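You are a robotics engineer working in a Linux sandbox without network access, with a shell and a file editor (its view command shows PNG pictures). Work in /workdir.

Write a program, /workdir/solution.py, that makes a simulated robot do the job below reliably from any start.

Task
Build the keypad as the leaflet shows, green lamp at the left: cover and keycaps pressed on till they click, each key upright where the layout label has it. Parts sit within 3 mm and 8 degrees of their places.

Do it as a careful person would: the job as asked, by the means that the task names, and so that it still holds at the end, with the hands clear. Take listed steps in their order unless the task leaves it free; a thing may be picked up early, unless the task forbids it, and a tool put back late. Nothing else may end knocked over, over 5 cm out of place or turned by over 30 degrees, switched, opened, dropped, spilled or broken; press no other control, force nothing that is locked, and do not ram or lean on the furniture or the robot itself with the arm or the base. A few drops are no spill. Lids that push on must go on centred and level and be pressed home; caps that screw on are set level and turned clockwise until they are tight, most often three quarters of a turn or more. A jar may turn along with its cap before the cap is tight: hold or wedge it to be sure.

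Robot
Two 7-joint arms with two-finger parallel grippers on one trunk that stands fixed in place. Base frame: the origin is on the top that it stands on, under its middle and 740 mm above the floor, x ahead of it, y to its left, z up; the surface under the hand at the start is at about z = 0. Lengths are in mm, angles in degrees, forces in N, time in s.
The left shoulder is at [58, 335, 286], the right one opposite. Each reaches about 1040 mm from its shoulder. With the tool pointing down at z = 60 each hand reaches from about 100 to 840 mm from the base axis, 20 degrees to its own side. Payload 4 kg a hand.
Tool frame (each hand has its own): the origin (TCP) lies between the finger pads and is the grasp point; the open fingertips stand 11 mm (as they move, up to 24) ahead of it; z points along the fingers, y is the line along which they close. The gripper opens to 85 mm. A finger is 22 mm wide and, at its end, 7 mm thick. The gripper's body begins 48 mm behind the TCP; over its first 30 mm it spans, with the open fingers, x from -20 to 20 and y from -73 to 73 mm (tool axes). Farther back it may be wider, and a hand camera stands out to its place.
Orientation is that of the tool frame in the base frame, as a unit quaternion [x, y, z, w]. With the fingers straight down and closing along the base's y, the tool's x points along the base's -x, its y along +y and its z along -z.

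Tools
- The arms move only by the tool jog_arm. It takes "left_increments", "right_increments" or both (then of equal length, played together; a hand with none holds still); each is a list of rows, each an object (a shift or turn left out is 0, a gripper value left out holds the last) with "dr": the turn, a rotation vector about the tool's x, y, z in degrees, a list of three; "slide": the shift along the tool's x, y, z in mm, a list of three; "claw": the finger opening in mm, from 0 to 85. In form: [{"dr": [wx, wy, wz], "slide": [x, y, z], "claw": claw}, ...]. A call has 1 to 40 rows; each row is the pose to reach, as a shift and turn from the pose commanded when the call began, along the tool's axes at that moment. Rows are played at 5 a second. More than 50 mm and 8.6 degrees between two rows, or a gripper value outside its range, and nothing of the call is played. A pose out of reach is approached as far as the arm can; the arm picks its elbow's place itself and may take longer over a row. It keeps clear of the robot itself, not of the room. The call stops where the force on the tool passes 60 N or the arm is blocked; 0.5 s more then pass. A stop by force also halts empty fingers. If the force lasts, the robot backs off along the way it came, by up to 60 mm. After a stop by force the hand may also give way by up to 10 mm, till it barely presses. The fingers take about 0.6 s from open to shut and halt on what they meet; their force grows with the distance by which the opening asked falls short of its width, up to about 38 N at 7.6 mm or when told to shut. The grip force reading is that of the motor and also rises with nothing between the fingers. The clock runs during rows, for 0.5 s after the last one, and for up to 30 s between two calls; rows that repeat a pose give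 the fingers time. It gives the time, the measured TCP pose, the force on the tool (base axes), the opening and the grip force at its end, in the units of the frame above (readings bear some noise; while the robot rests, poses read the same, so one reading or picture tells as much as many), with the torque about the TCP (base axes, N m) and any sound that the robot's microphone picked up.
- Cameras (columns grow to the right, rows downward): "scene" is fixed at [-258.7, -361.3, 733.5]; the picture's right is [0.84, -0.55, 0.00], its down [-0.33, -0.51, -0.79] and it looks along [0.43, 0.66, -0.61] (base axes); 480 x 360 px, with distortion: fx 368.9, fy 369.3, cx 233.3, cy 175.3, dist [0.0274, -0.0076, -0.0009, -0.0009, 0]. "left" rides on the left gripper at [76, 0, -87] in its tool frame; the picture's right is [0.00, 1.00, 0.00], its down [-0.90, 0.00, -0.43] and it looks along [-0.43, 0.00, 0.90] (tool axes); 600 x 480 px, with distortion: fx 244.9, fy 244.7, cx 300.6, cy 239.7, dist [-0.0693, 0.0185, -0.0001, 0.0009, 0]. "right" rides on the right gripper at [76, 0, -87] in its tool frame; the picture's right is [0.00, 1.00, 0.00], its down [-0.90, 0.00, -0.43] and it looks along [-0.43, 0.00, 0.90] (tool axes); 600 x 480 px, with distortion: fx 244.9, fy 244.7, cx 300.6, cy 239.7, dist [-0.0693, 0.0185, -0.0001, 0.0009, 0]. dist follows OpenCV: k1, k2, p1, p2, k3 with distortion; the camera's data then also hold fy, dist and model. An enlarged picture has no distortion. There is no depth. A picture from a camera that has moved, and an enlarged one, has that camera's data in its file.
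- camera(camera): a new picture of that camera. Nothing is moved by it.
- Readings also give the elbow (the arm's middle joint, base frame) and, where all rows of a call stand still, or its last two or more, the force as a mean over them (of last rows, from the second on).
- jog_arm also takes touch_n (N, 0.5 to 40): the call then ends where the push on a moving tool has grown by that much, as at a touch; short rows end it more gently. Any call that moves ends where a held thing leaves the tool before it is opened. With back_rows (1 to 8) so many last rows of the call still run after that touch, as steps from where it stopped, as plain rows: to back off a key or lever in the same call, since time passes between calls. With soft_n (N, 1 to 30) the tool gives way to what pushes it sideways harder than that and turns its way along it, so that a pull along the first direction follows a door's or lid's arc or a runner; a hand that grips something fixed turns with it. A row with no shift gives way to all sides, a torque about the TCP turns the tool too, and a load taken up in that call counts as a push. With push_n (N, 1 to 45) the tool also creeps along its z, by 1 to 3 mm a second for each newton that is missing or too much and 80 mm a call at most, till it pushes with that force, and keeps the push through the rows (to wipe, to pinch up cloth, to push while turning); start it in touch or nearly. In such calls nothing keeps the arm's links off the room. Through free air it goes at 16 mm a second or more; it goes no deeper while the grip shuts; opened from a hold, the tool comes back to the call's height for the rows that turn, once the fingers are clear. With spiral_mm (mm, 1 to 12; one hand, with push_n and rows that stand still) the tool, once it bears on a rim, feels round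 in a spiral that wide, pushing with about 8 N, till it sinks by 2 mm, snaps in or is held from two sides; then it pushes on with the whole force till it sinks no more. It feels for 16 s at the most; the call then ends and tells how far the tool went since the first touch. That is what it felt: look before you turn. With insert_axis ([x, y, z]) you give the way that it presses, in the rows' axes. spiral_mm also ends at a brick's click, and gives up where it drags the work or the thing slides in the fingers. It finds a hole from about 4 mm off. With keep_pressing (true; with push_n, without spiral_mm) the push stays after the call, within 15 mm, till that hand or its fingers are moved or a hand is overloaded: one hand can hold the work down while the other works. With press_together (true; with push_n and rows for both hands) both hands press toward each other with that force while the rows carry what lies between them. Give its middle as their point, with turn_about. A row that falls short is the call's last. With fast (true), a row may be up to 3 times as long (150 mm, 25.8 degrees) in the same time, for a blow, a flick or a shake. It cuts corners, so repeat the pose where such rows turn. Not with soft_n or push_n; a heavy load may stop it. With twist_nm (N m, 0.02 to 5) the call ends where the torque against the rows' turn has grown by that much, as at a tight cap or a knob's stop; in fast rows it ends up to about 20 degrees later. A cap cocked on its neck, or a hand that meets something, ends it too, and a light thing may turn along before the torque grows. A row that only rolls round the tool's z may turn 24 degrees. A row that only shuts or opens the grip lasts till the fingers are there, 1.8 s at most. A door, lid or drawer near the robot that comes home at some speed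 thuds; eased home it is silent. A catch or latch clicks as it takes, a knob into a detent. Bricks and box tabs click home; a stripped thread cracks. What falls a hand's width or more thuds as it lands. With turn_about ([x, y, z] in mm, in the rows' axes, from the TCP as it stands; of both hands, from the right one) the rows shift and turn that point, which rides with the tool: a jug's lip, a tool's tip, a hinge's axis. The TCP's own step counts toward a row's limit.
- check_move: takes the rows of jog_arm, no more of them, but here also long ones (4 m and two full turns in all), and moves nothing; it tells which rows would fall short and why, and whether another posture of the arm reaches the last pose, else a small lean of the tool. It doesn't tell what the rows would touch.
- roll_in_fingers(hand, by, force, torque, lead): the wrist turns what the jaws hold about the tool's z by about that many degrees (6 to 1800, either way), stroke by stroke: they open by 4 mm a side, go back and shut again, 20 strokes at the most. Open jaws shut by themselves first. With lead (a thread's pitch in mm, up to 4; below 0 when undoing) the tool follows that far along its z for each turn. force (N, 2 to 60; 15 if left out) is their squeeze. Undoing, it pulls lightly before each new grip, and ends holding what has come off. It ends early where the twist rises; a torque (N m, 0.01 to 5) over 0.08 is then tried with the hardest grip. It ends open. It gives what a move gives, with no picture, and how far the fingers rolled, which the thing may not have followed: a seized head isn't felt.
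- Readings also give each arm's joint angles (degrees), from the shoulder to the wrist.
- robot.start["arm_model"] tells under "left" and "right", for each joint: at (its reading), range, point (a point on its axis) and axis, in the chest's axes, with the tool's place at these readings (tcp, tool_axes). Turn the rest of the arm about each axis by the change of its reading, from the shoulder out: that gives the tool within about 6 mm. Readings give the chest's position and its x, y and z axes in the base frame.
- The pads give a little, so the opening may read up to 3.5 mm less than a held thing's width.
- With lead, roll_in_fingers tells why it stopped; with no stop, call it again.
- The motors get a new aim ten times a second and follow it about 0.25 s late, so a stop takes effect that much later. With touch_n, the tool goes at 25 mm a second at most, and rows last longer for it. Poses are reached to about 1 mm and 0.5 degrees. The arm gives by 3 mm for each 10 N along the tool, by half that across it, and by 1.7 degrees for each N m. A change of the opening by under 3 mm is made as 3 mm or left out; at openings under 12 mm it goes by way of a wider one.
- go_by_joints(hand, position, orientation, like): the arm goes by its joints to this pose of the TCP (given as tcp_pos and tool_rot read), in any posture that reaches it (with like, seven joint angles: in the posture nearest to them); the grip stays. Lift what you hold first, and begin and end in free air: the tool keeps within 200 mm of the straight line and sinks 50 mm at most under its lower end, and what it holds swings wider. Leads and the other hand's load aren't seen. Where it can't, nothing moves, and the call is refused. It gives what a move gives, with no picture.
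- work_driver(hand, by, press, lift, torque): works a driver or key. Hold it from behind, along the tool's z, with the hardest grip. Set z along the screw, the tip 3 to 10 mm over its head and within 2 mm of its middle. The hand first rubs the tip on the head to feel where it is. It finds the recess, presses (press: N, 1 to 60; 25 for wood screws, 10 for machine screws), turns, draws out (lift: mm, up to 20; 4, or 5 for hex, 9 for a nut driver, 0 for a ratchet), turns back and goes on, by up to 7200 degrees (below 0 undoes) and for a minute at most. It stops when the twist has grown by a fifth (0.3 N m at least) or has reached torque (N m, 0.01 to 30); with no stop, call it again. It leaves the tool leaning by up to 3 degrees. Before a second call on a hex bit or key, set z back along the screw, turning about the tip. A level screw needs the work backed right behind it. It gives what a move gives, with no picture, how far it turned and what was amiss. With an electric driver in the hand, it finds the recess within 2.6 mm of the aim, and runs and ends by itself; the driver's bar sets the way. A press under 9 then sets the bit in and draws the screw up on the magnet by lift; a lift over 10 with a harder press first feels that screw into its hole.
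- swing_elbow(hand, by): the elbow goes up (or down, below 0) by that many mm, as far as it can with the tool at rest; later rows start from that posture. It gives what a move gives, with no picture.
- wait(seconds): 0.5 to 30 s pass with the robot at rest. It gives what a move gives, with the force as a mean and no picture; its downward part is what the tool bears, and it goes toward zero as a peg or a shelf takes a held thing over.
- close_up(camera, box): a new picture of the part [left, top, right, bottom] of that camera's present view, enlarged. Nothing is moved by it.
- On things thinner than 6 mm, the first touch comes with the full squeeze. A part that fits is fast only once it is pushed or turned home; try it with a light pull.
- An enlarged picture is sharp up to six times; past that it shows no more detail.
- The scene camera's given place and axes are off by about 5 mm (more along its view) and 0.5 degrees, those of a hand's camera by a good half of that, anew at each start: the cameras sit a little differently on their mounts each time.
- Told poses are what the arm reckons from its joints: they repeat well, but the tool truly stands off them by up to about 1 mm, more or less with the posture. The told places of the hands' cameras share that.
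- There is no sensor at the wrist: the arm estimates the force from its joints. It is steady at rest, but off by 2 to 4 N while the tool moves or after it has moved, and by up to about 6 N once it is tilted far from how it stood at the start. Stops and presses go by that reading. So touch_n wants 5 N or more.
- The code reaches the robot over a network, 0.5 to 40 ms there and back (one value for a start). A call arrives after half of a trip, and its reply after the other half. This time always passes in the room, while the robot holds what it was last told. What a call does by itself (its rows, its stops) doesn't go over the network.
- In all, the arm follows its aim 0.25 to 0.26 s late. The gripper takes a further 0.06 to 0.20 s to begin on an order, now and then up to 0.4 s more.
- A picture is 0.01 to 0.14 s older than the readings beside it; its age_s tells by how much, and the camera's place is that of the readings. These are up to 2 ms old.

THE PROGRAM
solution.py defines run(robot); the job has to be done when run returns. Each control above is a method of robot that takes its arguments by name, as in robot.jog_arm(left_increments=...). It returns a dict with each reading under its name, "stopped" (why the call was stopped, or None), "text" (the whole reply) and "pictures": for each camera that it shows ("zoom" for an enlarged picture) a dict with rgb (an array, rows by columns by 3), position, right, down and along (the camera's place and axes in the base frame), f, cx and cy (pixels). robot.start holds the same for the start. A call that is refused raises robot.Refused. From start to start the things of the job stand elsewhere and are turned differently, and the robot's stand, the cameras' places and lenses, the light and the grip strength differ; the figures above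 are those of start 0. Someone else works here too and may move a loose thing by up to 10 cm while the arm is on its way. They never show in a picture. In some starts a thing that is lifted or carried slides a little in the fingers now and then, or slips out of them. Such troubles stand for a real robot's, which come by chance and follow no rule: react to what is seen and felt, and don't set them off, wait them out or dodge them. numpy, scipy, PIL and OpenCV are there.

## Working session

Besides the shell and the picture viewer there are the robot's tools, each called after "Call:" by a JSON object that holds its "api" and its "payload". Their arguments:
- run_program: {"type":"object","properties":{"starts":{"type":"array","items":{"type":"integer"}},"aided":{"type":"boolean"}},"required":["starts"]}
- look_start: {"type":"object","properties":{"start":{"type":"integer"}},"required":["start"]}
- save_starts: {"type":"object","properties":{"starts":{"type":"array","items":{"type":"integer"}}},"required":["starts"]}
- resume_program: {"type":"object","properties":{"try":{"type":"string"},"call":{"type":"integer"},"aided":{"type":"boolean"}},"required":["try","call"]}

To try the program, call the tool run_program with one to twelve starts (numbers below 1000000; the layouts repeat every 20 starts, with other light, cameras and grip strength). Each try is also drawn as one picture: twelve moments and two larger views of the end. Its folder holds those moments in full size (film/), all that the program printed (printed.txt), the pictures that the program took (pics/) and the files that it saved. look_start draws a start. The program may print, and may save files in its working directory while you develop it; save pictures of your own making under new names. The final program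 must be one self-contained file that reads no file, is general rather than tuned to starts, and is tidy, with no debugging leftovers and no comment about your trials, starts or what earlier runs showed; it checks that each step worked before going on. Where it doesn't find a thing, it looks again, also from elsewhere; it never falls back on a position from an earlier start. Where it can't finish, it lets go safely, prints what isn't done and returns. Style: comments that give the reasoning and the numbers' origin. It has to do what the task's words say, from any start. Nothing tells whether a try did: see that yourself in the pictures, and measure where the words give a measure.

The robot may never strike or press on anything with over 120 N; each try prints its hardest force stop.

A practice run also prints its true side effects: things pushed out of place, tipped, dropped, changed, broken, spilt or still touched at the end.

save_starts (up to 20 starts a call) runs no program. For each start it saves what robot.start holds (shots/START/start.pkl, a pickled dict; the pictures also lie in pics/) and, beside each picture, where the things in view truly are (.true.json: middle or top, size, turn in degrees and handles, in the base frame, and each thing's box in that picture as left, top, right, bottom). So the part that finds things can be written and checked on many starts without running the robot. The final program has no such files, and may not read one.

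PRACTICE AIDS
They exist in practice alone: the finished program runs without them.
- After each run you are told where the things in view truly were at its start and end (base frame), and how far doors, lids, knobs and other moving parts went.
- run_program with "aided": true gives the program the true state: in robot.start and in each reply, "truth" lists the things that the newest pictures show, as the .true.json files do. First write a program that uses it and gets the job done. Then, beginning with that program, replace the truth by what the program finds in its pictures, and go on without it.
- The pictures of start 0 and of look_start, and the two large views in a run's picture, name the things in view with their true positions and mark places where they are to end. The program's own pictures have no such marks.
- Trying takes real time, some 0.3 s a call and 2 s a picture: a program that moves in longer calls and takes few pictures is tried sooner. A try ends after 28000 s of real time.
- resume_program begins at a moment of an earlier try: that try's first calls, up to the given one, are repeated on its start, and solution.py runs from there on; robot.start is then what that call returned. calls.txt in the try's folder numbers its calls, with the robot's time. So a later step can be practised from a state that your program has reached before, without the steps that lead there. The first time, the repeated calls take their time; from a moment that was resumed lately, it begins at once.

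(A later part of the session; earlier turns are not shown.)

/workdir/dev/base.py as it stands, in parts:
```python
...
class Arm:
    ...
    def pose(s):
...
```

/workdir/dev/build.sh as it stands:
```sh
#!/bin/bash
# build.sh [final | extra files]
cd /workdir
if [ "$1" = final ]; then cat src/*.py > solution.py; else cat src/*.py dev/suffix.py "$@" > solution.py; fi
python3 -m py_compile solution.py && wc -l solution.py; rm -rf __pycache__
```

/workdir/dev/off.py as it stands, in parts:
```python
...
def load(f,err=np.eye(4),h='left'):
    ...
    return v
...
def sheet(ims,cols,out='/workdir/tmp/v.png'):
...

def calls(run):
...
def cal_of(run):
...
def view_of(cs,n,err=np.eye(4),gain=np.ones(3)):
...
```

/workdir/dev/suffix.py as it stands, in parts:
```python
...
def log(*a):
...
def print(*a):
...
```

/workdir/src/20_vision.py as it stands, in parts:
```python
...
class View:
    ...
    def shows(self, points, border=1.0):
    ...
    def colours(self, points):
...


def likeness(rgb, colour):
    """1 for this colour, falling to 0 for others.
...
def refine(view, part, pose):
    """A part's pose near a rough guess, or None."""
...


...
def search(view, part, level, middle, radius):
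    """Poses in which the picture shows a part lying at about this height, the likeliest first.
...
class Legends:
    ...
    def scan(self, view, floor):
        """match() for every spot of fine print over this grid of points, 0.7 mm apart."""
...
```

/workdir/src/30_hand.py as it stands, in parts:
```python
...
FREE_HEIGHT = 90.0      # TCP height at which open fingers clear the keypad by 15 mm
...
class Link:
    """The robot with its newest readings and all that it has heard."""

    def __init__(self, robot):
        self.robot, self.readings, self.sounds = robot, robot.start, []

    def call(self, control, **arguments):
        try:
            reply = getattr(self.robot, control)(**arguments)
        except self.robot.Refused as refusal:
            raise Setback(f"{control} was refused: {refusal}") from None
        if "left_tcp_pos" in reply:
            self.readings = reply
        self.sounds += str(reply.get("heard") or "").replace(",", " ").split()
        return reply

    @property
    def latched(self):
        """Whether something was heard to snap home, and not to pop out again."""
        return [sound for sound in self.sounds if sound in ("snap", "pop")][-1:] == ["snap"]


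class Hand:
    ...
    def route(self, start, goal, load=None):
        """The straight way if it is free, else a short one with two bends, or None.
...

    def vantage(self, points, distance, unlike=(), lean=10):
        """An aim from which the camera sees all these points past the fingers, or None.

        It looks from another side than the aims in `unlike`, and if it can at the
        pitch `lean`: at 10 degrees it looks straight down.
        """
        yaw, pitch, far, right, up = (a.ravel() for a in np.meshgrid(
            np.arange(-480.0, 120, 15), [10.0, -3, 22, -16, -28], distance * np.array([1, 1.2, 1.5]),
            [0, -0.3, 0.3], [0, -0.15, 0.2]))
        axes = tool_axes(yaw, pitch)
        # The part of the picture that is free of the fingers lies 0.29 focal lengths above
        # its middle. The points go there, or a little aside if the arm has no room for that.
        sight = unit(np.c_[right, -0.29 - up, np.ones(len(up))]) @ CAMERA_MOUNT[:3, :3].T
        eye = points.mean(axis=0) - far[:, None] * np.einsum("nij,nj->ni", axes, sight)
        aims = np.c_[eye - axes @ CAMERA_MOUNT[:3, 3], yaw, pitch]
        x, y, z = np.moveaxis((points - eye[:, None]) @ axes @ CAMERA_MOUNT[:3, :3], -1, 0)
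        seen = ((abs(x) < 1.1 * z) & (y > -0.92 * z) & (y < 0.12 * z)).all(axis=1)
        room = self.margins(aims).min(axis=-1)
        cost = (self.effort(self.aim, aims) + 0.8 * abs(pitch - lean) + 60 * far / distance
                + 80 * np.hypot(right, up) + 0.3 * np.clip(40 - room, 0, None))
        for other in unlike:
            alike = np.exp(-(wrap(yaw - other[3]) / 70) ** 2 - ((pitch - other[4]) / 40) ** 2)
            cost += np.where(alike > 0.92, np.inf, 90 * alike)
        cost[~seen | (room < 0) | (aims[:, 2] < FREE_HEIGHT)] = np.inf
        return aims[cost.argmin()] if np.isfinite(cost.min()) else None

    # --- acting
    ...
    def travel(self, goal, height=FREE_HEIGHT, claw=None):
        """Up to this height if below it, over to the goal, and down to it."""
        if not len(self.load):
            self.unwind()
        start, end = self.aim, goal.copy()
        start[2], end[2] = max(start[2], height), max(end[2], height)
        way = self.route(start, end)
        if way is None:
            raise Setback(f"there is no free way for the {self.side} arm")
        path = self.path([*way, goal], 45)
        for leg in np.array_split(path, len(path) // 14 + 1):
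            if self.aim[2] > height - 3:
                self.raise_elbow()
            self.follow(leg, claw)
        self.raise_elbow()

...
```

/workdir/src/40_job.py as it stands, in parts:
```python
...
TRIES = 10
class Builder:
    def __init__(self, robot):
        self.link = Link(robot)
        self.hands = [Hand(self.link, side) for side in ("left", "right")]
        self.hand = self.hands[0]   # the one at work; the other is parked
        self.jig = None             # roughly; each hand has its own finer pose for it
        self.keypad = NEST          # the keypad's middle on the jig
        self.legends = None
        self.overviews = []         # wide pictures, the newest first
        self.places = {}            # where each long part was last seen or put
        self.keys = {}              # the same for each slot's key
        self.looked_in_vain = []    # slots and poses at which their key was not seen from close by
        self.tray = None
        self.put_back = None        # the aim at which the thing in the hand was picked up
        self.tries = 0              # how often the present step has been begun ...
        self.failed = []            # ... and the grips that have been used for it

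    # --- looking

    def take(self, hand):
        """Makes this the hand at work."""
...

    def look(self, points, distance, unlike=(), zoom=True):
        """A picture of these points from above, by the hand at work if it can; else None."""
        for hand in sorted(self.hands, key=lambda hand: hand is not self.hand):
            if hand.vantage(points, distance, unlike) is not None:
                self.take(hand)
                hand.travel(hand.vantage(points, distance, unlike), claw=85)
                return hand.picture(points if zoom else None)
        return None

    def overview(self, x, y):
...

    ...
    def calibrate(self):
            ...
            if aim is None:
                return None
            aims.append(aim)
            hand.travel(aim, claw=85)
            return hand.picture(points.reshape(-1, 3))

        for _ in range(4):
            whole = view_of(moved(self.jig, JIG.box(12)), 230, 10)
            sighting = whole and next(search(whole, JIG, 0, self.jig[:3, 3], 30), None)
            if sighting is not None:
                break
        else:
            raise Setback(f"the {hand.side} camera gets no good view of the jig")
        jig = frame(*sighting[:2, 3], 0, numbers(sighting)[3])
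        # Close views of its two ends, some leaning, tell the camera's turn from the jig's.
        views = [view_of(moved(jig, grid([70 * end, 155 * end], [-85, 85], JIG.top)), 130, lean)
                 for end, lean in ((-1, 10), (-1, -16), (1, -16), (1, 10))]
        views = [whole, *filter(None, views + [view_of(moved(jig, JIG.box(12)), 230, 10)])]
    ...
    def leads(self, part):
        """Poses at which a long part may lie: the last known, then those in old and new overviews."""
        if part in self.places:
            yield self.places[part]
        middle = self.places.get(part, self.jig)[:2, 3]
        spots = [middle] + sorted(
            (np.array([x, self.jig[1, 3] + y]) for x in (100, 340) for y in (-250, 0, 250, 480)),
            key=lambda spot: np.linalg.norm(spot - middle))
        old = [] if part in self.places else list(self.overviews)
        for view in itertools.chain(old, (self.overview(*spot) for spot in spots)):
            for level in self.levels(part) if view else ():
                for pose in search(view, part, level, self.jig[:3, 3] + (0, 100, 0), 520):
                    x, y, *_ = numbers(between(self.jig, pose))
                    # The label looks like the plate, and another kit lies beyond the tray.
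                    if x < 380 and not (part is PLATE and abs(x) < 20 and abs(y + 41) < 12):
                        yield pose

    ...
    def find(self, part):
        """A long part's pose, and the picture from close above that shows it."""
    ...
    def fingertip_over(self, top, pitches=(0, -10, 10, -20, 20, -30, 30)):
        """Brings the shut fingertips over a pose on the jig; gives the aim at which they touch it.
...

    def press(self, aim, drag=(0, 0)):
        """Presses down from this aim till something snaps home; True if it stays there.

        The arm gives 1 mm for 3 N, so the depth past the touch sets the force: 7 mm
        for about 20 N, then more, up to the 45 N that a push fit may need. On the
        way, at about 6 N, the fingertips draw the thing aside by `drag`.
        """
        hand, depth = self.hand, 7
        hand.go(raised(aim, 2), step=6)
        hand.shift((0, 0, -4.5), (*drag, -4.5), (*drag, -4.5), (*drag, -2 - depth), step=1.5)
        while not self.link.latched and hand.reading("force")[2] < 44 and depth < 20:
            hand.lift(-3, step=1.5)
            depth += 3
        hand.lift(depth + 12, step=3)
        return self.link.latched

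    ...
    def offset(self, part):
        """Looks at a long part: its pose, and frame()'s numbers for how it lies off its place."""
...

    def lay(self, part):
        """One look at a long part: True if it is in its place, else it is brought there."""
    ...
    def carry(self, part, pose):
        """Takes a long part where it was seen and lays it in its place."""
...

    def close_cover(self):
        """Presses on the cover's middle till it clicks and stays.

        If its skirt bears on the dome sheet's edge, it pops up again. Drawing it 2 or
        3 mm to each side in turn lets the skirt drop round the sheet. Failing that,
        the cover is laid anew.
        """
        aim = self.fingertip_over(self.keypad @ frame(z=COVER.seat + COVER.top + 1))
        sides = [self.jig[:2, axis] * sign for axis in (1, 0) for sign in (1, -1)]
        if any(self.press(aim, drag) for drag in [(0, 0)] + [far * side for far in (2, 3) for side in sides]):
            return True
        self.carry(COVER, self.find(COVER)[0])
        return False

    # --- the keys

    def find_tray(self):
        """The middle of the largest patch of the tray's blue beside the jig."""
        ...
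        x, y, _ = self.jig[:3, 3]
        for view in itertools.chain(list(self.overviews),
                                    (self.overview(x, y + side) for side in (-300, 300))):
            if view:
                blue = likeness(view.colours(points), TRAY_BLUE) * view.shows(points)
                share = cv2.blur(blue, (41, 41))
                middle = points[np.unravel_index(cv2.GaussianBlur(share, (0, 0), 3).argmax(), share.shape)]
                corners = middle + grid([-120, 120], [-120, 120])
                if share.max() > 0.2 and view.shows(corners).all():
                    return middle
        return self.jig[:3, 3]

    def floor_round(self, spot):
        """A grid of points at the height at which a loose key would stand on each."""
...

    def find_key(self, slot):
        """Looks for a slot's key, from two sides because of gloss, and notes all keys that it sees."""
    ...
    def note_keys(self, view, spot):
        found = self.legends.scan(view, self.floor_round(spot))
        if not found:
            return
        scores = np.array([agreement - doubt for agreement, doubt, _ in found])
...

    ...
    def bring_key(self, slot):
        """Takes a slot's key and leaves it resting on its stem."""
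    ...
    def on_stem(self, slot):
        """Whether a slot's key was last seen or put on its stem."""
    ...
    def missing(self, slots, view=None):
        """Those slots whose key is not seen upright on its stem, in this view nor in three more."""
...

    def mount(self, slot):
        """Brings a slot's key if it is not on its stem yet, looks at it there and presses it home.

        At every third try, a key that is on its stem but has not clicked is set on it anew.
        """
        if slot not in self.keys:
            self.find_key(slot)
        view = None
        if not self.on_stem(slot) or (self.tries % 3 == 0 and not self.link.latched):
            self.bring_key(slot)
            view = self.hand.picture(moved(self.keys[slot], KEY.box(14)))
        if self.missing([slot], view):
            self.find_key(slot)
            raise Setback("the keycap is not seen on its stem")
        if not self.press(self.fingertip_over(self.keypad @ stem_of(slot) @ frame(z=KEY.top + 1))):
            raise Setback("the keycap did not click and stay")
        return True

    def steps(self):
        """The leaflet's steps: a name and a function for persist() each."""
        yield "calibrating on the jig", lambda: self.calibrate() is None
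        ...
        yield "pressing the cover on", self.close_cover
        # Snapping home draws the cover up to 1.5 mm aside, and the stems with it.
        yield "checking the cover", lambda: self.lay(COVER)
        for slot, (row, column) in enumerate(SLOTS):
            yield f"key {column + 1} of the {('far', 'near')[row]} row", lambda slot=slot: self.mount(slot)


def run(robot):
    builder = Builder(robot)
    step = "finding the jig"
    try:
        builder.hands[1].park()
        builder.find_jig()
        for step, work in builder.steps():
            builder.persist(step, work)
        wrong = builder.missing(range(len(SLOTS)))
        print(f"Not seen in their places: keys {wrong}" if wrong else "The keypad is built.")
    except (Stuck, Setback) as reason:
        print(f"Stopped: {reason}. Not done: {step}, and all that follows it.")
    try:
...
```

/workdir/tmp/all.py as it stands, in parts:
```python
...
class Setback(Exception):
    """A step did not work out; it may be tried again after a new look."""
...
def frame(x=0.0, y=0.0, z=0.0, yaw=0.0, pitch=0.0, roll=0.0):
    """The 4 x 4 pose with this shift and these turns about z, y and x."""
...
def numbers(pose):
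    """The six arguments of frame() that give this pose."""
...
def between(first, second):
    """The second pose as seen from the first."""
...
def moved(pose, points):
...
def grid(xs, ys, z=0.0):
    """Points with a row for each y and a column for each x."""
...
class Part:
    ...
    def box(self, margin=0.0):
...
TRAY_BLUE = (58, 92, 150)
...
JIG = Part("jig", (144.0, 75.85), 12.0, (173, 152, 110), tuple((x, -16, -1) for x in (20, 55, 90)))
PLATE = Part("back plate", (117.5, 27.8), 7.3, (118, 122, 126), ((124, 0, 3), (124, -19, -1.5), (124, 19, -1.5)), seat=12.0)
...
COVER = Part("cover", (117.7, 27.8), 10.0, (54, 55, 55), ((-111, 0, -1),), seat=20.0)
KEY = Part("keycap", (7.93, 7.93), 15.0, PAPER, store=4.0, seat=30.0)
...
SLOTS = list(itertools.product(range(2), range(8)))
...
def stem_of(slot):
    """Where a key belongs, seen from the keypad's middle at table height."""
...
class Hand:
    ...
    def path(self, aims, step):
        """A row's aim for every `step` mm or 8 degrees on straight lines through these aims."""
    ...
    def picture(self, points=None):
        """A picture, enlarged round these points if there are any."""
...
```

```bash
cd /workdir; cat runs/04[0-5]*/log.txt runs/03[3-9]*/log.txt runs/028*/log.txt | grep -o "heard: .*" | cut -d'|' -f1 | sort | uniq -c | sort -rn | head -20; grep -n "snap\|pop" runs/045_start49/log.txt | cut -c1-300 | head -8
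```

```text
    432 heard: snap
     73 heard: pop
      5 heard: snap 
251:   #161 t=243.4 l 4 [ 276.3   538.9    54.2  -359.65   -0.46] F [-3.0, -2.2, 25.6] w 0.0 25.3 j [-33, 28, 15, 134, -20, 20, -115] heard: snap
252:   #162 t=245.7 l 9 [ 276.5   539.8    67.4  -359.65   -0.46] F [-0.4, -0.3, -1.2] w 0.0 28.7 j [-32, 25, 16, 133, -17, 23, -118] heard: pop
255:   #165 t=251.1 l 4 [275.5  538.5   54.1   -0.23   0.23] F [-5.1, -0.9, 25.7] w 0.0 25.8 j [-34, 28, 14, 133, -18, 22, -116] heard: snap
291:   #192 t=302.3 l 11 [ 289.6   634.2    69.2  -180.      0.11] F [-1.0, -1.4, 16.3] w 0.0 25.6 j [-60, 32, -10, 117, 10, 32, 43] heard: snap
308:   #206 t=340.8 l 2 [ 292.7   607.9    64.7  -180.02  -22.49] F [-1.0, -2.1, 13.4] w 16.8 35.7 j [-33, 40, 8, 106, 12, 52, 32] the left tool went since the first touch: [-2.9, 2.2, -3.3] | heard: pop
309:   #207 t=342.5 l 2 [ 292.5   607.9    64.8  -180.13  -22.49] F [-0.7, 0.4, 2.8] w 22.2 0.1 j [-33, 40, 8, 106, 12, 52, 32] heard: snap
341:   #234 t=398.5 l 4 [ 289.9   579.8    68.3  -179.77   -0.11] F [-2.9, -4.0, 28.6] w 0.0 25.9 j [-48, 28, -1, 125, 1, 27, 46] heard: snap
365:   #254 t=435.6 l 4 [ 289.3   552.9    68.3  -180.      0.11] F [-0.6, -1.3, 29.0] w 0.0 25.6 j [-46, 26, -2, 129, 2, 24, 42] heard: snap
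```

```bash
cd /workdir; cat > tmp/h6.py <<'E'
import sys,re,os,json; sys.path.insert(0,'/workdir/dev')
from off import *
ims=[]
for d in sorted(glob.glob('runs/04[45]*')+glob.glob('runs/038*')):
    r=os.path.basename(d)
    cal=cal_of(r)
    if not cal: continue
    st,cs=pickle.load(open(d+'/calls.pkl','rb'))
    err,jig=cal[0]
    points=moved(jig,grid(np.arange(-480,480,6.0),np.arange(-300,300,6.0),KEY.store))
    blue=np.zeros(points.shape[:2]); out=[]
    L=open(d+'/log.txt').read(); m=re.search(r'gain \[([^\]]*)\]',L)
    first=True
    for n,(name,kw,rep) in enumerate(cs,1):
        if name=='camera' and n>2:
            v=view_of(cs,n,np.eye(4) if first else err)
            first=False
            b=likeness(v.colours(points),TRAY_BLUE)*v.shows(points); blue=np.maximum(blue,b)
            share=cv2.blur(blue,(41,41)); mid=points[np.unravel_index(cv2.GaussianBlur(share,(0,0),3).argmax(),share.shape)]
            out.append('#%d %.2f (%d,%d)'%(n,share.max(),mid[0],mid[1]))
            for t in v.truth or []:
                if 'tray' in t['name']: tr=t
    print(r,numbers(jig)[:2].round(),*out[:7],'| true',tr['centre'][:2],tr.get('size'))
E
python3 tmp/h6.py | cut -c1-260
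```

```text
Traceback (most recent call last):
  File "/workdir/tmp/h6.py", line 23, in <module>
    print(r,numbers(jig)[:2].round(),*out[:7],'| true',tr['centre'][:2],tr.get('size'))
                                                       ^^
NameError: name 'tr' is not defined. Did you mean: 'r'?
```

```bash
cd /workdir; sed -i 's/^ims=\[\]/tr={"centre":[0,0]}/' tmp/h6.py; python3 tmp/h6.py | cut -c1-260; python3 - <<'E'
import json,glob
for s in range(20):
    names={}
    for f in glob.glob('/workdir/shots/%d/pics/*.true.json'%s)+glob.glob('/workdir/shots/%d/*.true.json'%s):
        d=json.load(open(f)); d=d if isinstance(d,list) else d.get('things',d)
        for t in d:
            if 'keycap' not in t['name']: names[t['name']]=(t['centre'][:2],t.get('size'))
    if s<2: print(s,names)
E
```

```text
038_start13 [293.  88.] #7 0.00 (197,-32) #125 0.27 (312,-224) #159 0.47 (312,-230) | true [0, 0] None
038_start15 [294. 287.] #11 0.32 (275,-18) #31 0.35 (275,-18) | true [0, 0] None
038_start16 [ 293. -213.] #8 0.00 (299,75) #10 0.07 (251,-398) | true [0, 0] None
038_start17 [295. 388.] #9 0.37 (324,76) #48 0.43 (318,76) #50 0.46 (324,76) #95 0.47 (324,76) | true [0, 0] None
038_start18 [290. 389.] #10 0.19 (248,76) #80 0.21 (248,76) | true [0, 0] None
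038_start22 [294. 187.] #9 0.19 (221,-76) | true [0, 0] None
038_start25 [293. -13.] #8 0.00 (197,-19) #91 0.29 (263,-301) #128 0.36 (263,-307) | true [0, 0] None
038_start27 [243. -63.] #8 0.01 (152,-63) #10 0.50 (248,-345) #164 0.61 (248,-345) | true [0, 0] None
038_start28 [244. 537.] #8 0.19 (273,213) #55 0.27 (279,207) | true [0, 0] None
038_start29 [244. 538.] #10 0.14 (274,255) #54 0.23 (280,255) #56 0.24 (280,255) | true [0, 0] None
038_start31 [296. 336.] #10 0.24 (304,23) #29 0.30 (298,17) #134 0.33 (304,17) | true [0, 0] None
044_start19 [293. 238.] #10 0.18 (268,-43) #112 0.30 (274,-73) #170 0.42 (280,-85) | true [0, 0] None
044_start28 [244. 537.] #8 0.20 (273,213) #58 0.28 (273,207) | true [0, 0] None
045_start16 [ 293. -213.] #8 0.00 (299,75) #11 0.07 (251,-386) | true [0, 0] None
045_start17 [294. 387.] #9 0.37 (318,75) #87 0.40 (318,75) #89 0.44 (318,75) #91 0.44 (318,75) #95 0.46 (324,75) #97 0.46 (324,75) | true [0, 0] None
045_start18 [294. 387.] #8 0.19 (246,75) #60 0.24 (252,75) #62 0.25 (252,75) #64 0.28 (246,81) #66 0.28 (246,81) #68 0.29 (252,81) | true [0, 0] None
045_start22 [294. 187.] #9 0.19 (221,-70) #109 0.36 (227,-112) #183 0.43 (227,-112) | true [0, 0] None
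045_start23 [294. 288.] #8 0.14 (299,0) #65 0.17 (299,-5) #67 0.18 (299,-5) #69 0.19 (299,-5) #71 0.19 (299,-5) #74 0.20 (299,-5) | true [0, 0] None
045_start27 [243. -63.] #8 0.01 (147,-56) #11 0.51 (248,-344) #76 0.55 (248,-338) #227 0.58 (248,-338) #230 0.58 (248,-338) | true [0, 0] None
045_start31 [293. 337.] #8 0.26 (299,19) #33 0.30 (299,19) #62 0.32 (299,19) #64 0.34 (305,19) #66 0.34 (305,19) #68 0.35 (305,19) | true [0, 0] None
045_start34 [243. 238.] #8 0.22 (189,-62) #135 0.32 (183,-56) | true [0, 0] None
045_start36 [ 292. -212.] #9 0.00 (292,75) #13 0.13 (250,-380) #192 0.17 (261,-470) #228 0.18 (261,-482) #231 0.18 (261,-482) | true [0, 0] None
045_start45 [294. -13.] #9 0.00 (203,-24) #11 0.34 (263,-306) #137 0.41 (263,-312) | true [0, 0] None
045_start47 [244. -62.] #8 0.00 (141,-67) #10 0.29 (250,-337) #212 0.35 (250,-343) #215 0.35 (250,-343) | true [0, 0] None
045_start49 [243. 538.] #10 0.12 (273,255) #48 0.23 (267,255) #74 0.29 (273,255) #76 0.30 (273,255) #78 0.30 (273,255) #82 0.30 (273,255) #86 0.30 (273,255) | true [0, 0] None
0 {'keypad back plate': ([38.0, 636.0], [248.0, 56.0, 15.0]), 'keypad circuit sheet': ([382.0, 630.0], [229.0, 49.0, 1.0]), 'rubber dome sheet': ([300.0, 634.0], [229.0, 49.0, 6.0]), 'keypad cover': ([384.0, 339.0], [236.0, 56.0, 16.0])}
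1 {'keypad back plate': ([131.0, 572.0], [248.0, 56.0, 15.0]), 'keypad circuit sheet': ([432.0, 530.0], [229.0, 49.0, 1.0]), 'rubber dome sheet': ([350.0, 534.0], [229.0, 49.0, 6.0]), 'keypad cover': ([422.0, 268.0], [236.0, 56.0, 16.0])}
```

```bash
cd /workdir; python3 - <<'E'
def sub(f,a,b):
    s=open(f).read(); assert s.count(a)==1,(f,a,s.count(a)); open(f,'w').write(s.replace(a,b))
H='src/30_hand.py'; J='src/40_job.py'
# sounds
sub(H,'''    @property
    def latched(self):
        """Whether something was heard to snap home, and not to pop out again."""
        return [sound for sound in self.sounds if sound in ("snap", "pop")][-1:] == ["snap"]
''','''    @property
    def latched(self):
        """How many parts were heard to snap home, and not to pop out again."""
        return self.sounds.count("snap") - self.sounds.count("pop")
''')
# ways
sub(H,'''    def vantage(self, points''','''    def way_to(self, goal, height=FREE_HEIGHT):
        """The route() from above where the hand is to above the goal, at this height at least."""
        start, end = self.aim, goal.copy()
        start[2], end[2] = max(start[2], height), max(end[2], height)
        return self.route(start, end)

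    def vantage(self, points''')
sub(H,'''        return aims[cost.argmin()] if np.isfinite(cost.min()) else None
''','''        return next((aims[index] for index in np.argsort(cost)[:100:10]
                     if np.isfinite(cost[index]) and self.way_to(aims[index]) is not None), None)
''')
sub(H,'''        start, end = self.aim, goal.copy()
        start[2], end[2] = max(start[2], height), max(end[2], height)
        way = self.route(start, end)
        if way is None:''','''        way = self.way_to(goal, height)
        if way is None:''')
sub(J,'''            if hand.vantage(points, distance, unlike) is not None:
                self.take(hand)
                hand.travel(hand.vantage(points, distance, unlike), claw=85)
''','''            aim = hand.vantage(points, distance, unlike)
            if aim is not None:
                self.take(hand)
                hand.travel(aim, claw=85)
''')
sub(J,'''            sighting = whole and next(search(whole, JIG, 0, self.jig[:3, 3], 30), None)
''','''            # With the keypad in its nest, search() can no longer tell the jig's way round.
            sighting = whole and next(search(whole, JIG, 0, self.jig[:3, 3], 30),
                                      refine(whole, JIG, self.jig))
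''')
sub(J,'''                    # The label looks like the plate, and another kit lies beyond the tray.
                    if x < 380 and not (part is PLATE and abs(x) < 20 and abs(y + 41) < 12):
''','''                    # The label looks like the plate, the robot's foot like the cover, and
                    # another kit lies beyond the tray.
                    is_label = part is PLATE and abs(x) < 20 and abs(y + 41) < 12
                    if x < 380 and pose[0, 3] > -70 and not is_label:
''')
sub(J,'''        self.failed = []
        self.link.sounds.clear()
''','''        self.failed = []
''')
sub(J,'''        for view in itertools.chain(list(self.overviews),
                                    (self.overview(x, y + side) for side in (-300, 300))):
            if view:
                blue = likeness(view.colours(points), TRAY_BLUE) * view.shows(points)
                share = cv2.blur(blue, (41, 41))
                middle = points[np.unravel_index(cv2.GaussianBlur(share, (0, 0), 3).argmax(), share.shape)]
                corners = middle + grid([-120, 120], [-120, 120])
                if share.max() > 0.2 and view.shows(corners).all():
                    return middle
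        return self.jig[:3, 3]
''','''        for side in (-300, 300):
            self.overview(x, y + side)
            blue = np.max([likeness(view.colours(points), TRAY_BLUE) * view.shows(points)
                           for view in self.overviews], axis=0)
            # In a square of its size, the tray gives a share of 0.15 or more, blue print 0.01.
            share = cv2.GaussianBlur(cv2.blur(blue, (41, 41)), (0, 0), 3)
            if share.max() > 0.05:
                break
        return points[np.unravel_index(share.argmax(), share.shape)]
''')
sub(J,'''        found = self.legends.scan(view, self.floor_round(spot))
        if not found:
''','''        """Notes the keys that a view shows round a spot; the label's own print doesn't count."""
        found = [(agreement, doubt, poses)
                 for agreement, doubt, poses in self.legends.scan(view, self.floor_round(spot))
                 if (abs(between(self.jig, poses[0])[:2, 3] - (0, -41)) > (126, 45)).any()]
        if not found:
''')
E
grep -n "latched" src/*.py
```

```text
src/30_hand.py:64:    def latched(self):
src/40_job.py:305:        while not self.link.latched and hand.reading("force")[2] < 44 and depth < 20:
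src/40_job.py:309:        return self.link.latched
src/40_job.py:538:        if not self.on_stem(slot) or (self.tries % 3 == 0 and not self.link.latched):
```

```bash
cd /workdir; python3 - <<'E'
def sub(f,a,b):
    s=open(f).read(); assert s.count(a)==1,(f,a,s.count(a)); open(f,'w').write(s.replace(a,b))
J='src/40_job.py'
sub(J,'''        self.tries = 0              # how often the present step has been begun ...
        self.failed = []            # ... and the grips that have been used for it
''','''        self.failed = []            # the grips that have been used in the present step
        self.heard = 0              # how many sounds there were before it
''')
sub(J,'''        self.failed = []
        for self.tries in range(1, TRIES + 1):
''','''        self.failed, self.heard = [], len(self.link.sounds)
        for _ in range(TRIES):
''')
sub(J,'''    def press(self, aim, drag=(0, 0)):
        """Presses down from this aim till something snaps home; True if it stays there.
''','''    def press(self, aim, due, drag):
        """Presses down from this aim till `due` parts in all have snapped home; True if they stay.
''')
sub(J,'''        while not self.link.latched and hand''','''        while self.link.latched < due and hand''')
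sub(J,'''        return self.link.latched

''','''        return self.link.latched >= due

    def press_home(self, top, due):
        """press() on a pose on the keypad, in several ways if need be.

        If the cover's skirt bears on the dome sheet's edge, it pops up again. Drawing
        it 2 or 3 mm to each side in turn lets the skirt drop round the sheet. That can
        also happen under a key, which is why the clicks are counted from the start.
        """
        aim = self.fingertip_over(self.keypad @ top)
        sides = [self.jig[:2, axis] * sign for axis in (1, 0) for sign in (1, -1)]
        drags = [(0, 0)] + [far * side for far in (2, 3) for side in sides]
        return any(self.press(aim, due, drag) for drag in drags)

''')
s=open(J).read()
a=s.index('    def close_cover(self):'); b=s.index('    # --- the keys')
s=s[:a]+'''    def close_cover(self):
        """Presses on the cover's middle till it clicks and stays; failing that, lays it anew."""
        if self.press_home(frame(z=COVER.seat + COVER.top + 1), 1):
            return True
        self.carry(COVER, self.find(COVER)[0])
        return False

    def follow_cover(self):
        """Finds the stems again: being pressed on shifts the cover by up to 2 mm."""
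        _, off = self.offset(COVER)
        if (abs(off[:4]) > 4).any():
            raise Setback("the cover is not seen in its place")
        self.keypad = self.keypad @ frame(*off[:2], 0, off[3])
        return True

'''+s[b:]
a=s.index('    def mount(self, slot):'); b=s.index('    def steps(self):')
s=s[:a]+'''    def mount(self, slot):
        """Brings a slot's key if it is not on its stem yet, looks at it there and presses it home."""
        if slot not in self.keys:
            self.find_key(slot)
        view = None
        if not self.on_stem(slot):
            self.bring_key(slot)
            view = self.hand.picture(moved(self.keys[slot], KEY.box(14)))
        if self.missing([slot], view):
            self.find_key(slot)
            raise Setback("the keycap is not seen on its stem")
        # A key that may have clicked is not pulled at. If a click is still wanting then,
        # the presses on the next keys go on trying for it.
        if (self.press_home(stem_of(slot) @ frame(z=KEY.top + 1), slot + 2)
                or "snap" in self.link.sounds[self.heard:]):
            return True
        self.bring_key(slot)
        return False

'''+s[b:]
open(J,'w').write(s)
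sub(J,'''        # Snapping home draws the cover up to 1.5 mm aside, and the stems with it.
        yield "checking the cover", lambda: self.lay(COVER)
''','''        yield "checking the cover", self.follow_cover
''')
sub(J,'''        wrong = builder.missing(range(len(SLOTS)))
        print(f"Not seen in their places: keys {wrong}" if wrong else "The keypad is built.")
''','''        print(builder.verdict())
''')
sub(J,'''lambda slot=slot: self.mount(slot)

''','''lambda slot=slot: self.mount(slot)

    def verdict(self):
        """A last look at all keys, and a count of the clicks."""
        wrong = [slot + 1 for slot in self.missing(range(len(SLOTS)))]
        if wrong:
            return f"Not done: keys {wrong}, in the leaflet's order, are not seen in their places."
        if self.link.latched <= len(SLOTS):
            return "Not done: the cover or a key was not heard to click and stay."
        return "The keypad is built."

''')
E
dev/build.sh
```

```text
1609 solution.py
```

Call:
{"api": "run_program", "payload": {"starts": [16,27,45,47,36,34,17,49], "aided": true}}

```text
start 16: the program ran to its end; ended at 867 s after 542 calls; force stops 0; side effects: none; picture: runs/046_start16/film.png
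truly, at the start (base frame, mm): keypad circuit sheet middle [432.0, 80.0, 28.0], turned -91.0 degrees; rubber dome sheet middle [350.0, 85.0, 31.0], turned -89.0 degrees; keypad cover middle [439.0, -219.0, 8.0], turned -87.0 degrees; keycap middle [219.0, -571.0, 12.0], turned -103.0 degrees; keycap middle [172.0, -562.0, 12.0], turned -97.0 degrees; keycap middle [269.0, -581.0, 12.0], turned -100.0 degrees; keycap middle [192.0, -461.0, 12.0], turned -105.0 degrees; keycap middle [316.0, -593.0, 12.0], turned -100.0 degrees; keycap middle [288.0, -485.0, 12.0], turned -97.0 degrees; keycap middle [277.0, -533.0, 12.0], turned -99.0 degrees; keycap middle [182.0, -509.0, 12.0], turned -103.0 degrees; keycap middle [251.0, -423.0, 12.0], turned -98.0 degrees; keycap middle [348.0, -444.0, 12.0], turned -99.0 degrees; keycap middle [232.0, -522.0, 12.0], turned -106.0 degrees; keycap middle [204.0, -413.0, 12.0], turned -102.0 degrees; keycap middle [338.0, -494.0, 12.0], turned -109.0 degrees
truly, at the end (base frame, mm): keypad back plate middle [325.0, -218.0, 19.0], turned -90.0 degrees; keypad circuit sheet middle [325.0, -211.0, 20.0], turned -90.0 degrees; rubber dome sheet middle [325.0, -211.0, 24.0], turned -90.0 degrees; keypad cover middle [325.0, -212.0, 28.0], turned -91.0 degrees; keycap middle [340.0, -118.0, 38.0], turned -88.0 degrees; keycap middle [340.0, -145.0, 38.0], turned -92.0 degrees; keycap middle [339.0, -172.0, 38.0], turned -91.0 degrees; keycap middle [339.0, -199.0, 38.0], turned -90.0 degrees; keycap middle [339.0, -226.0, 38.0], turned -90.0 degrees; keycap middle [338.0, -253.0, 38.0], turned -92.0 degrees; keycap middle [338.0, -280.0, 38.0], turned -92.0 degrees; keycap middle [338.0, -307.0, 38.0], turned -90.0 degrees;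 keycap middle [313.0, -117.0, 38.0], turned -91.0 degrees; keycap middle [313.0, -144.0, 38.0], turned -90.0 degrees; keycap middle [312.0, -171.0, 38.0], turned -91.0 degrees; keycap middle [312.0, -198.0, 38.0], turned -90.0 degrees
#539 The keypad is built.
calls 542 real s 1018

start 27: the program ran to its end; ended at 296 s after 190 calls; force stops 0; side effects: none; picture: runs/046_start27/film.png
truly, at the start (base frame, mm): keypad back plate middle [56.0, 166.0, 7.0], turned -164.0 degrees; keypad circuit sheet middle [382.0, 230.0, 28.0], turned -91.0 degrees; rubber dome sheet middle [300.0, 234.0, 31.0], turned -89.0 degrees; keypad cover middle [391.0, -66.0, 8.0], turned -90.0 degrees; keycap middle [221.0, -420.0, 12.0], turned -90.0 degrees; keycap middle [272.0, -418.0, 12.0], turned -87.0 degrees; keycap middle [171.0, -318.0, 12.0], turned -92.0 degrees; keycap middle [321.0, -420.0, 12.0], turned -87.0 degrees; keycap middle [270.0, -320.0, 12.0], turned -84.0 degrees; keycap middle [270.0, -370.0, 12.0], turned -86.0 degrees; keycap middle [220.0, -268.0, 12.0], turned -85.0 degrees; keycap middle [319.0, -267.0, 12.0], turned -86.0 degrees; keycap middle [223.0, -369.0, 12.0], turned -93.0 degrees; keycap middle [172.0, -270.0, 12.0], turned -89.0 degrees; keycap middle [320.0, -318.0, 12.0], turned -96.0 degrees; keycap middle [219.0, -321.0, 12.0], turned -84.0 degrees
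truly, at the end (base frame, mm): keypad back plate middle [275.0, -68.0, 19.0], turned -90.0 degrees; keypad circuit sheet middle [275.0, -62.0, 20.0], turned -90.0 degrees; rubber dome sheet middle [275.0, -62.0, 29.0], turned -90.0 degrees; keypad cover middle [391.0, -66.0, 8.0], turned -90.0 degrees; keycap middle [221.0, -420.0, 12.0], turned -90.0 degrees; keycap middle [174.0, -422.0, 12.0], turned -84.0 degrees; keycap middle [272.0, -418.0, 12.0], turned -87.0 degrees; keycap middle [171.0, -318.0, 12.0], turned -92.0 degrees; keycap middle [321.0, -420.0, 12.0], turned -87.0 degrees; keycap middle [270.0, -320.0, 12.0], turned -84.0 degrees; keycap middle [270.0, -370.0, 12.0], turned -86.0 degrees; keycap middle [172.0, -368.0, 12.0], turned -90.0 degrees; keycap middle [220.0, -268.0, 12.0], turned -85.0 degrees; keycap middle [319.0, -267.0, 12.0], turned -86.0 degrees; keycap middle [223.0, -369.0, 12.0], turned -93.0 degrees; keycap middle [172.0, -270.0, 12.0], turned -89.0 degrees
#184 Stopped: the dome sheet was not found. Not done: laying the dome sheet, and all that follows it.
calls 190 real s 255

start 45: the program ran to its end; ended at 820 s after 494 calls; force stops 0; side effects: none; picture: runs/046_start45/film.png
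truly, at the start (base frame, mm): keypad back plate middle [139.0, 93.0, 7.0], turned -86.0 degrees; keypad circuit sheet middle [430.0, 280.0, 28.0], turned -89.0 degrees; rubber dome sheet middle [350.0, 285.0, 31.0], turned -89.0 degrees; keypad cover middle [429.0, -9.0, 8.0], turned -92.0 degrees; keycap middle [217.0, -379.0, 12.0], turned -102.0 degrees; keycap middle [170.0, -371.0, 12.0], turned -97.0 degrees; keycap middle [267.0, -388.0, 12.0], turned -99.0 degrees; keycap middle [190.0, -269.0, 12.0], turned -105.0 degrees; keycap middle [314.0, -400.0, 12.0], turned -99.0 degrees; keycap middle [286.0, -292.0, 12.0], turned -96.0 degrees; keycap middle [275.0, -341.0, 12.0], turned -99.0 degrees; keycap middle [180.0, -318.0, 12.0], turned -102.0 degrees; keycap middle [248.0, -230.0, 12.0], turned -97.0 degrees; keycap middle [345.0, -251.0, 12.0], turned -99.0 degrees; keycap middle [230.0, -330.0, 12.0], turned -105.0 degrees; keycap middle [201.0, -221.0, 12.0], turned -101.0 degrees
truly, at the end (base frame, mm): keypad back plate middle [326.0, -18.0, 19.0], turned -90.0 degrees; keypad cover middle [326.0, -12.0, 28.0], turned -90.0 degrees; keycap middle [339.0, 83.0, 38.0], turned -91.0 degrees; keycap middle [339.0, 56.0, 38.0], turned -90.0 degrees; keycap middle [339.0, 29.0, 38.0], turned -87.0 degrees; keycap middle [339.0, 2.0, 38.0], turned -90.0 degrees; keycap middle [339.0, -25.0, 38.0], turned -90.0 degrees; keycap middle [339.0, -52.0, 38.0], turned -90.0 degrees; keycap middle [339.0, -79.0, 38.0], turned -90.0 degrees; keycap middle [339.0, -106.0, 38.0], turned -89.0 degrees; keycap middle [312.0, 83.0, 38.0], turned -89.0 degrees; keycap middle [312.0, 56.0, 38.0], turned -90.0 degrees; keycap middle [312.0, 29.0, 38.0], turned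 -87.0 degrees; keycap middle [312.0, 2.0, 38.0], turned -91.0 degrees; keycap middle [312.0, -25.0, 38.0], turned -92.0 degrees; keycap middle [312.0, -52.0, 38.0], turned -87.0 degrees
#491 The keypad is built.
calls 494 real s 972

start 47: the program ran to its end; ended at 852 s after 539 calls; force stops 0; side effects: none; picture: runs/046_start47/film.png
truly, at the start (base frame, mm): keypad back plate middle [56.0, 166.0, 7.0], turned -164.0 degrees; keypad circuit sheet middle [382.0, 230.0, 28.0], turned -91.0 degrees; rubber dome sheet middle [300.0, 234.0, 31.0], turned -89.0 degrees; keypad cover middle [391.0, -66.0, 8.0], turned -90.0 degrees; keycap middle [221.0, -420.0, 12.0], turned -90.0 degrees; keycap middle [174.0, -422.0, 12.0], turned -84.0 degrees; keycap middle [272.0, -418.0, 12.0], turned -87.0 degrees; keycap middle [171.0, -318.0, 12.0], turned -92.0 degrees; keycap middle [321.0, -420.0, 12.0], turned -87.0 degrees; keycap middle [270.0, -320.0, 12.0], turned -84.0 degrees; keycap middle [270.0, -370.0, 12.0], turned -86.0 degrees; keycap middle [172.0, -368.0, 12.0], turned -90.0 degrees; keycap middle [220.0, -268.0, 12.0], turned -85.0 degrees; keycap middle [319.0, -267.0, 12.0], turned -86.0 degrees; keycap middle [223.0, -369.0, 12.0], turned -93.0 degrees; keycap middle [172.0, -270.0, 12.0], turned -89.0 degrees
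truly, at the end (base frame, mm): keypad back plate middle [276.0, -68.0, 19.0], turned -90.0 degrees; keypad circuit sheet middle [275.0, -62.0, 20.0], turned -90.0 degrees; rubber dome sheet middle [276.0, -61.0, 24.0], turned -90.0 degrees; keypad cover middle [276.0, -62.0, 28.0], turned -90.0 degrees; keycap middle [289.0, 33.0, 38.0], turned -91.0 degrees; keycap middle [289.0, 6.0, 38.0], turned -88.0 degrees; keycap middle [289.0, -21.0, 38.0], turned -91.0 degrees; keycap middle [289.0, -48.0, 38.0], turned -89.0 degrees; keycap middle [289.0, -75.0, 38.0], turned -89.0 degrees; keycap middle [289.0, -102.0, 38.0], turned -89.0 degrees; keycap middle [289.0, -129.0, 38.0], turned -90.0 degrees; keycap middle [289.0, -156.0, 38.0], turned -90.0 degrees; keycap middle [262.0, 33.0, 38.0], turned -91.0 degrees; keycap middle [262.0, 6.0, 38.0], turned -90.0 degrees; keycap middle [262.0, -21.0, 38.0], turned -89.0 degrees; keycap middle [262.0, -48.0, 38.0], turned -87.0 degrees
#535 The keypad is built.
calls 539 real s 928

start 36: the program ran to its end; ended at 810 s after 491 calls; force stops 0; side effects: none; picture: runs/046_start36/film.png
truly, at the start (base frame, mm): keypad back plate middle [111.0, 77.0, 7.0], turned 84.0 degrees; keypad circuit sheet middle [432.0, 80.0, 28.0], turned -91.0 degrees; rubber dome sheet middle [350.0, 84.0, 31.0], turned -89.0 degrees; keypad cover middle [439.0, -219.0, 8.0], turned -87.0 degrees; keycap middle [219.0, -571.0, 12.0], turned -103.0 degrees; keycap middle [172.0, -562.0, 12.0], turned -97.0 degrees; keycap middle [269.0, -581.0, 12.0], turned -100.0 degrees; keycap middle [192.0, -461.0, 12.0], turned -105.0 degrees; keycap middle [315.0, -593.0, 12.0], turned -100.0 degrees; keycap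 middle [288.0, -485.0, 12.0], turned -97.0 degrees; keycap middle [277.0, -533.0, 12.0], turned -99.0 degrees; keycap middle [182.0, -509.0, 12.0], turned -103.0 degrees; keycap middle [251.0, -423.0, 12.0], turned -98.0 degrees; keycap middle [348.0, -444.0, 12.0], turned -99.0 degrees; keycap middle [231.0, -522.0, 12.0], turned -106.0 degrees; keycap middle [204.0, -413.0, 12.0], turned -102.0 degrees
truly, at the end (base frame, mm): keypad back plate middle [325.0, -218.0, 19.0], turned -90.0 degrees; keypad circuit sheet middle [325.0, -213.0, 20.0], turned -90.0 degrees; rubber dome sheet middle [326.0, -212.0, 24.0], turned -90.0 degrees; keypad cover middle [325.0, -212.0, 28.0], turned -90.0 degrees; keycap middle [339.0, -118.0, 38.0], turned -93.0 degrees; keycap middle [339.0, -145.0, 38.0], turned -92.0 degrees; keycap middle [339.0, -172.0, 38.0], turned -91.0 degrees; keycap middle [339.0, -199.0, 38.0], turned -94.0 degrees; keycap middle [338.0, -226.0, 38.0], turned -90.0 degrees; keycap middle [338.0, -253.0, 38.0], turned -89.0 degrees; keycap middle [338.0, -280.0, 38.0], turned -94.0 degrees; keycap middle [338.0, -307.0, 38.0], turned -92.0 degrees; keycap middle [312.0, -118.0, 38.0], turned -88.0 degrees; keycap middle [312.0, -145.0, 38.0], turned -91.0 degrees; keycap middle [312.0, -172.0, 38.0], turned -91.0 degrees; keycap middle [312.0, -198.0, 38.0], turned -89.0 degrees
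#289 key 7 of the far row: the keycap is not seen where it was; trying again
#488 The keypad is built.
calls 491 real s 893

start 34: the program ran to its end; ended at 777 s after 457 calls; force stops 0; side effects: none; picture: runs/046_start34/film.png
truly, at the start (base frame, mm): keypad circuit sheet middle [382.0, 530.0, 28.0], turned -91.0 degrees; rubber dome sheet middle [300.0, 534.0, 31.0], turned -89.0 degrees; keypad cover middle [386.0, 321.0, 8.0], turned -109.0 degrees; keycap middle [152.0, -121.0, 12.0], turned -93.0 degrees; keycap middle [105.0, -120.0, 12.0], turned -88.0 degrees; keycap middle [203.0, -122.0, 12.0], turned -90.0 degrees; keycap middle [108.0, -17.0, 12.0], turned -96.0 degrees; keycap middle [252.0, -126.0, 12.0], turned -90.0 degrees; keycap middle [206.0, -24.0, 12.0], turned -87.0 degrees; keycap middle [204.0, -74.0, 12.0], turned -89.0 degrees; keycap middle [106.0, -66.0, 12.0], turned -93.0 degrees; keycap middle [159.0, 31.0, 12.0], turned -88.0 degrees; keycap middle [258.0, 26.0, 12.0], turned -90.0 degrees; keycap middle [157.0, -70.0, 12.0], turned -96.0 degrees; keycap middle [111.0, 32.0, 12.0], turned -92.0 degrees; keycap middle [256.0, -25.0, 12.0], turned -99.0 degrees
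truly, at the end (base frame, mm): keypad back plate middle [276.0, 232.0, 19.0], turned -90.0 degrees; keypad cover middle [276.0, 238.0, 28.0], turned -90.0 degrees; keycap middle [289.0, 333.0, 38.0], turned -90.0 degrees; keycap middle [289.0, 306.0, 38.0], turned -91.0 degrees; keycap middle [289.0, 279.0, 38.0], turned -90.0 degrees; keycap middle [289.0, 252.0, 38.0], turned -89.0 degrees; keycap middle [289.0, 225.0, 38.0], turned -89.0 degrees; keycap middle [289.0, 198.0, 38.0], turned -91.0 degrees; keycap middle [289.0, 171.0, 38.0], turned -90.0 degrees; keycap middle [290.0, 144.0, 38.0], turned -87.0 degrees; keycap middle [262.0, 332.0, 38.0], turned -91.0 degrees; keycap middle [262.0, 305.0, 38.0], turned -90.0 degrees; keycap middle [262.0, 278.0, 38.0], turned -90.0 degrees; keycap middle [262.0, 251.0, 38.0], turned -90.0 degrees; keycap middle [262.0, 224.0, 38.0], turned -88.0 degrees; keycap middle [262.0, 197.0, 38.0], turned -91.0 degrees
#453 The keypad is built.
calls 457 real s 1012

start 17: the program ran to its end; ended at 836 s after 540 calls; force stops 0; side effects: none; picture: runs/046_start17/film.png
truly, at the start (base frame, mm): keypad back plate middle [123.0, 646.0, 7.0], turned -101.0 degrees; keypad circuit sheet middle [432.0, 680.0, 28.0], turned -91.0 degrees; rubber dome sheet middle [350.0, 684.0, 31.0], turned -89.0 degrees; keypad cover middle [441.0, 368.0, 8.0], turned -89.0 degrees; keycap middle [323.0, -5.0, 12.0], turned -71.0 degrees; keycap middle [279.0, -22.0, 12.0], turned -65.0 degrees; keycap middle [371.0, 14.0, 12.0], turned -67.0 degrees; keycap middle [242.0, 74.0, 12.0], turned -73.0 degrees; keycap middle [417.0, 29.0, 12.0], turned -67.0 degrees; keycap middle [336.0, 106.0, 12.0],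 turned -64.0 degrees; keycap middle [352.0, 59.0, 12.0], turned -67.0 degrees; keycap middle [259.0, 28.0, 12.0], turned -71.0 degrees; keycap middle [271.0, 138.0, 12.0], turned -65.0 degrees; keycap middle [364.0, 172.0, 12.0], turned -67.0 degrees; keycap middle [308.0, 44.0, 12.0], turned -73.0 degrees; keycap middle [226.0, 121.0, 12.0], turned -70.0 degrees
truly, at the end (base frame, mm): keypad back plate middle [326.0, 382.0, 19.0], turned -90.0 degrees; keypad cover middle [326.0, 388.0, 28.0], turned -90.0 degrees; keycap middle [339.0, 482.0, 38.0], turned -91.0 degrees; keycap middle [339.0, 455.0, 38.0], turned -90.0 degrees; keycap middle [339.0, 428.0, 38.0], turned -91.0 degrees; keycap middle [339.0, 401.0, 38.0], turned -89.0 degrees; keycap middle [339.0, 374.0, 38.0], turned -90.0 degrees; keycap middle [339.0, 347.0, 38.0], turned -90.0 degrees; keycap middle [339.0, 320.0, 38.0], turned -90.0 degrees; keycap middle [339.0, 293.0, 38.0], turned -91.0 degrees; keycap middle [312.0, 482.0, 38.0], turned -90.0 degrees; keycap middle [312.0, 455.0, 38.0], turned -90.0 degrees; keycap middle [312.0, 428.0, 38.0], turned -91.0 degrees; keycap middle [312.0, 401.0, 38.0], turned -89.0 degrees; keycap middle [312.0, 374.0, 38.0], turned -90.0 degrees; keycap middle [312.0, 347.0, 38.0], turned -90.0 degrees
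#537 The keypad is built.
calls 540 real s 932

start 49: the program ran to its end; ended at 950 s after 567 calls; force stops 0; side effects: none; picture: runs/046_start49/film.png
truly, at the start (base frame, mm): keypad back plate middle [39.0, 657.0, 7.0], turned 96.0 degrees; keypad circuit sheet middle [379.0, 835.0, 28.0], turned -90.0 degrees; rubber dome sheet middle [300.0, 834.0, 31.0], turned -89.0 degrees; keypad cover middle [387.0, 543.0, 8.0], turned -81.0 degrees; keycap middle [247.0, 180.0, 12.0], turned -93.0 degrees; keycap middle [200.0, 180.0, 12.0], turned -88.0 degrees; keycap middle [298.0, 179.0, 12.0], turned -90.0 degrees; keycap middle [203.0, 284.0, 12.0], turned -96.0 degrees; keycap middle [347.0, 175.0, 12.0], turned -90.0 degrees; keycap middle [301.0, 277.0, 12.0], turned -87.0 degrees; keycap middle [299.0, 227.0, 12.0], turned -89.0 degrees; keycap middle [201.0, 234.0, 12.0], turned -93.0 degrees; keycap middle [254.0, 331.0, 12.0], turned -88.0 degrees; keycap middle [353.0, 327.0, 12.0], turned -90.0 degrees; keycap middle [252.0, 230.0, 12.0], turned -96.0 degrees; keycap middle [206.0, 333.0, 12.0], turned -92.0 degrees
truly, at the end (base frame, mm): keypad back plate middle [275.0, 532.0, 19.0], turned -90.0 degrees; keypad cover middle [275.0, 538.0, 28.0], turned -90.0 degrees; keycap middle [289.0, 632.0, 38.0], turned -92.0 degrees; keycap middle [288.0, 605.0, 38.0], turned -89.0 degrees; keycap middle [288.0, 578.0, 38.0], turned -91.0 degrees; keycap middle [288.0, 551.0, 38.0], turned -91.0 degrees; keycap middle [288.0, 524.0, 38.0], turned -89.0 degrees; keycap middle [288.0, 497.0, 38.0], turned -90.0 degrees; keycap middle [288.0, 470.0, 38.0], turned -90.0 degrees; keycap middle [288.0, 443.0, 38.0],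 turned -90.0 degrees; keycap middle [262.0, 632.0, 38.0], turned -90.0 degrees; keycap middle [261.0, 605.0, 38.0], turned -87.0 degrees; keycap middle [261.0, 578.0, 38.0], turned -94.0 degrees; keycap middle [261.0, 551.0, 38.0], turned -90.0 degrees; keycap middle [261.0, 524.0, 38.0], turned -87.0 degrees; keycap middle [261.0, 497.0, 38.0], turned -89.0 degrees
#52 laying the back plate: the back plate is not seen in the fingers; trying again
#293 key 5 of the far row: the keycap is not seen where it was; trying again
#343 key 7 of the far row: the keycap is not seen where it was; trying again
#350 key 7 of the far row: the keycap is not seen where it was; trying again
#458 key 4 of the near row: the keycap is not seen where it was; trying again
#565 The keypad is built.
calls 567 real s 1094
```

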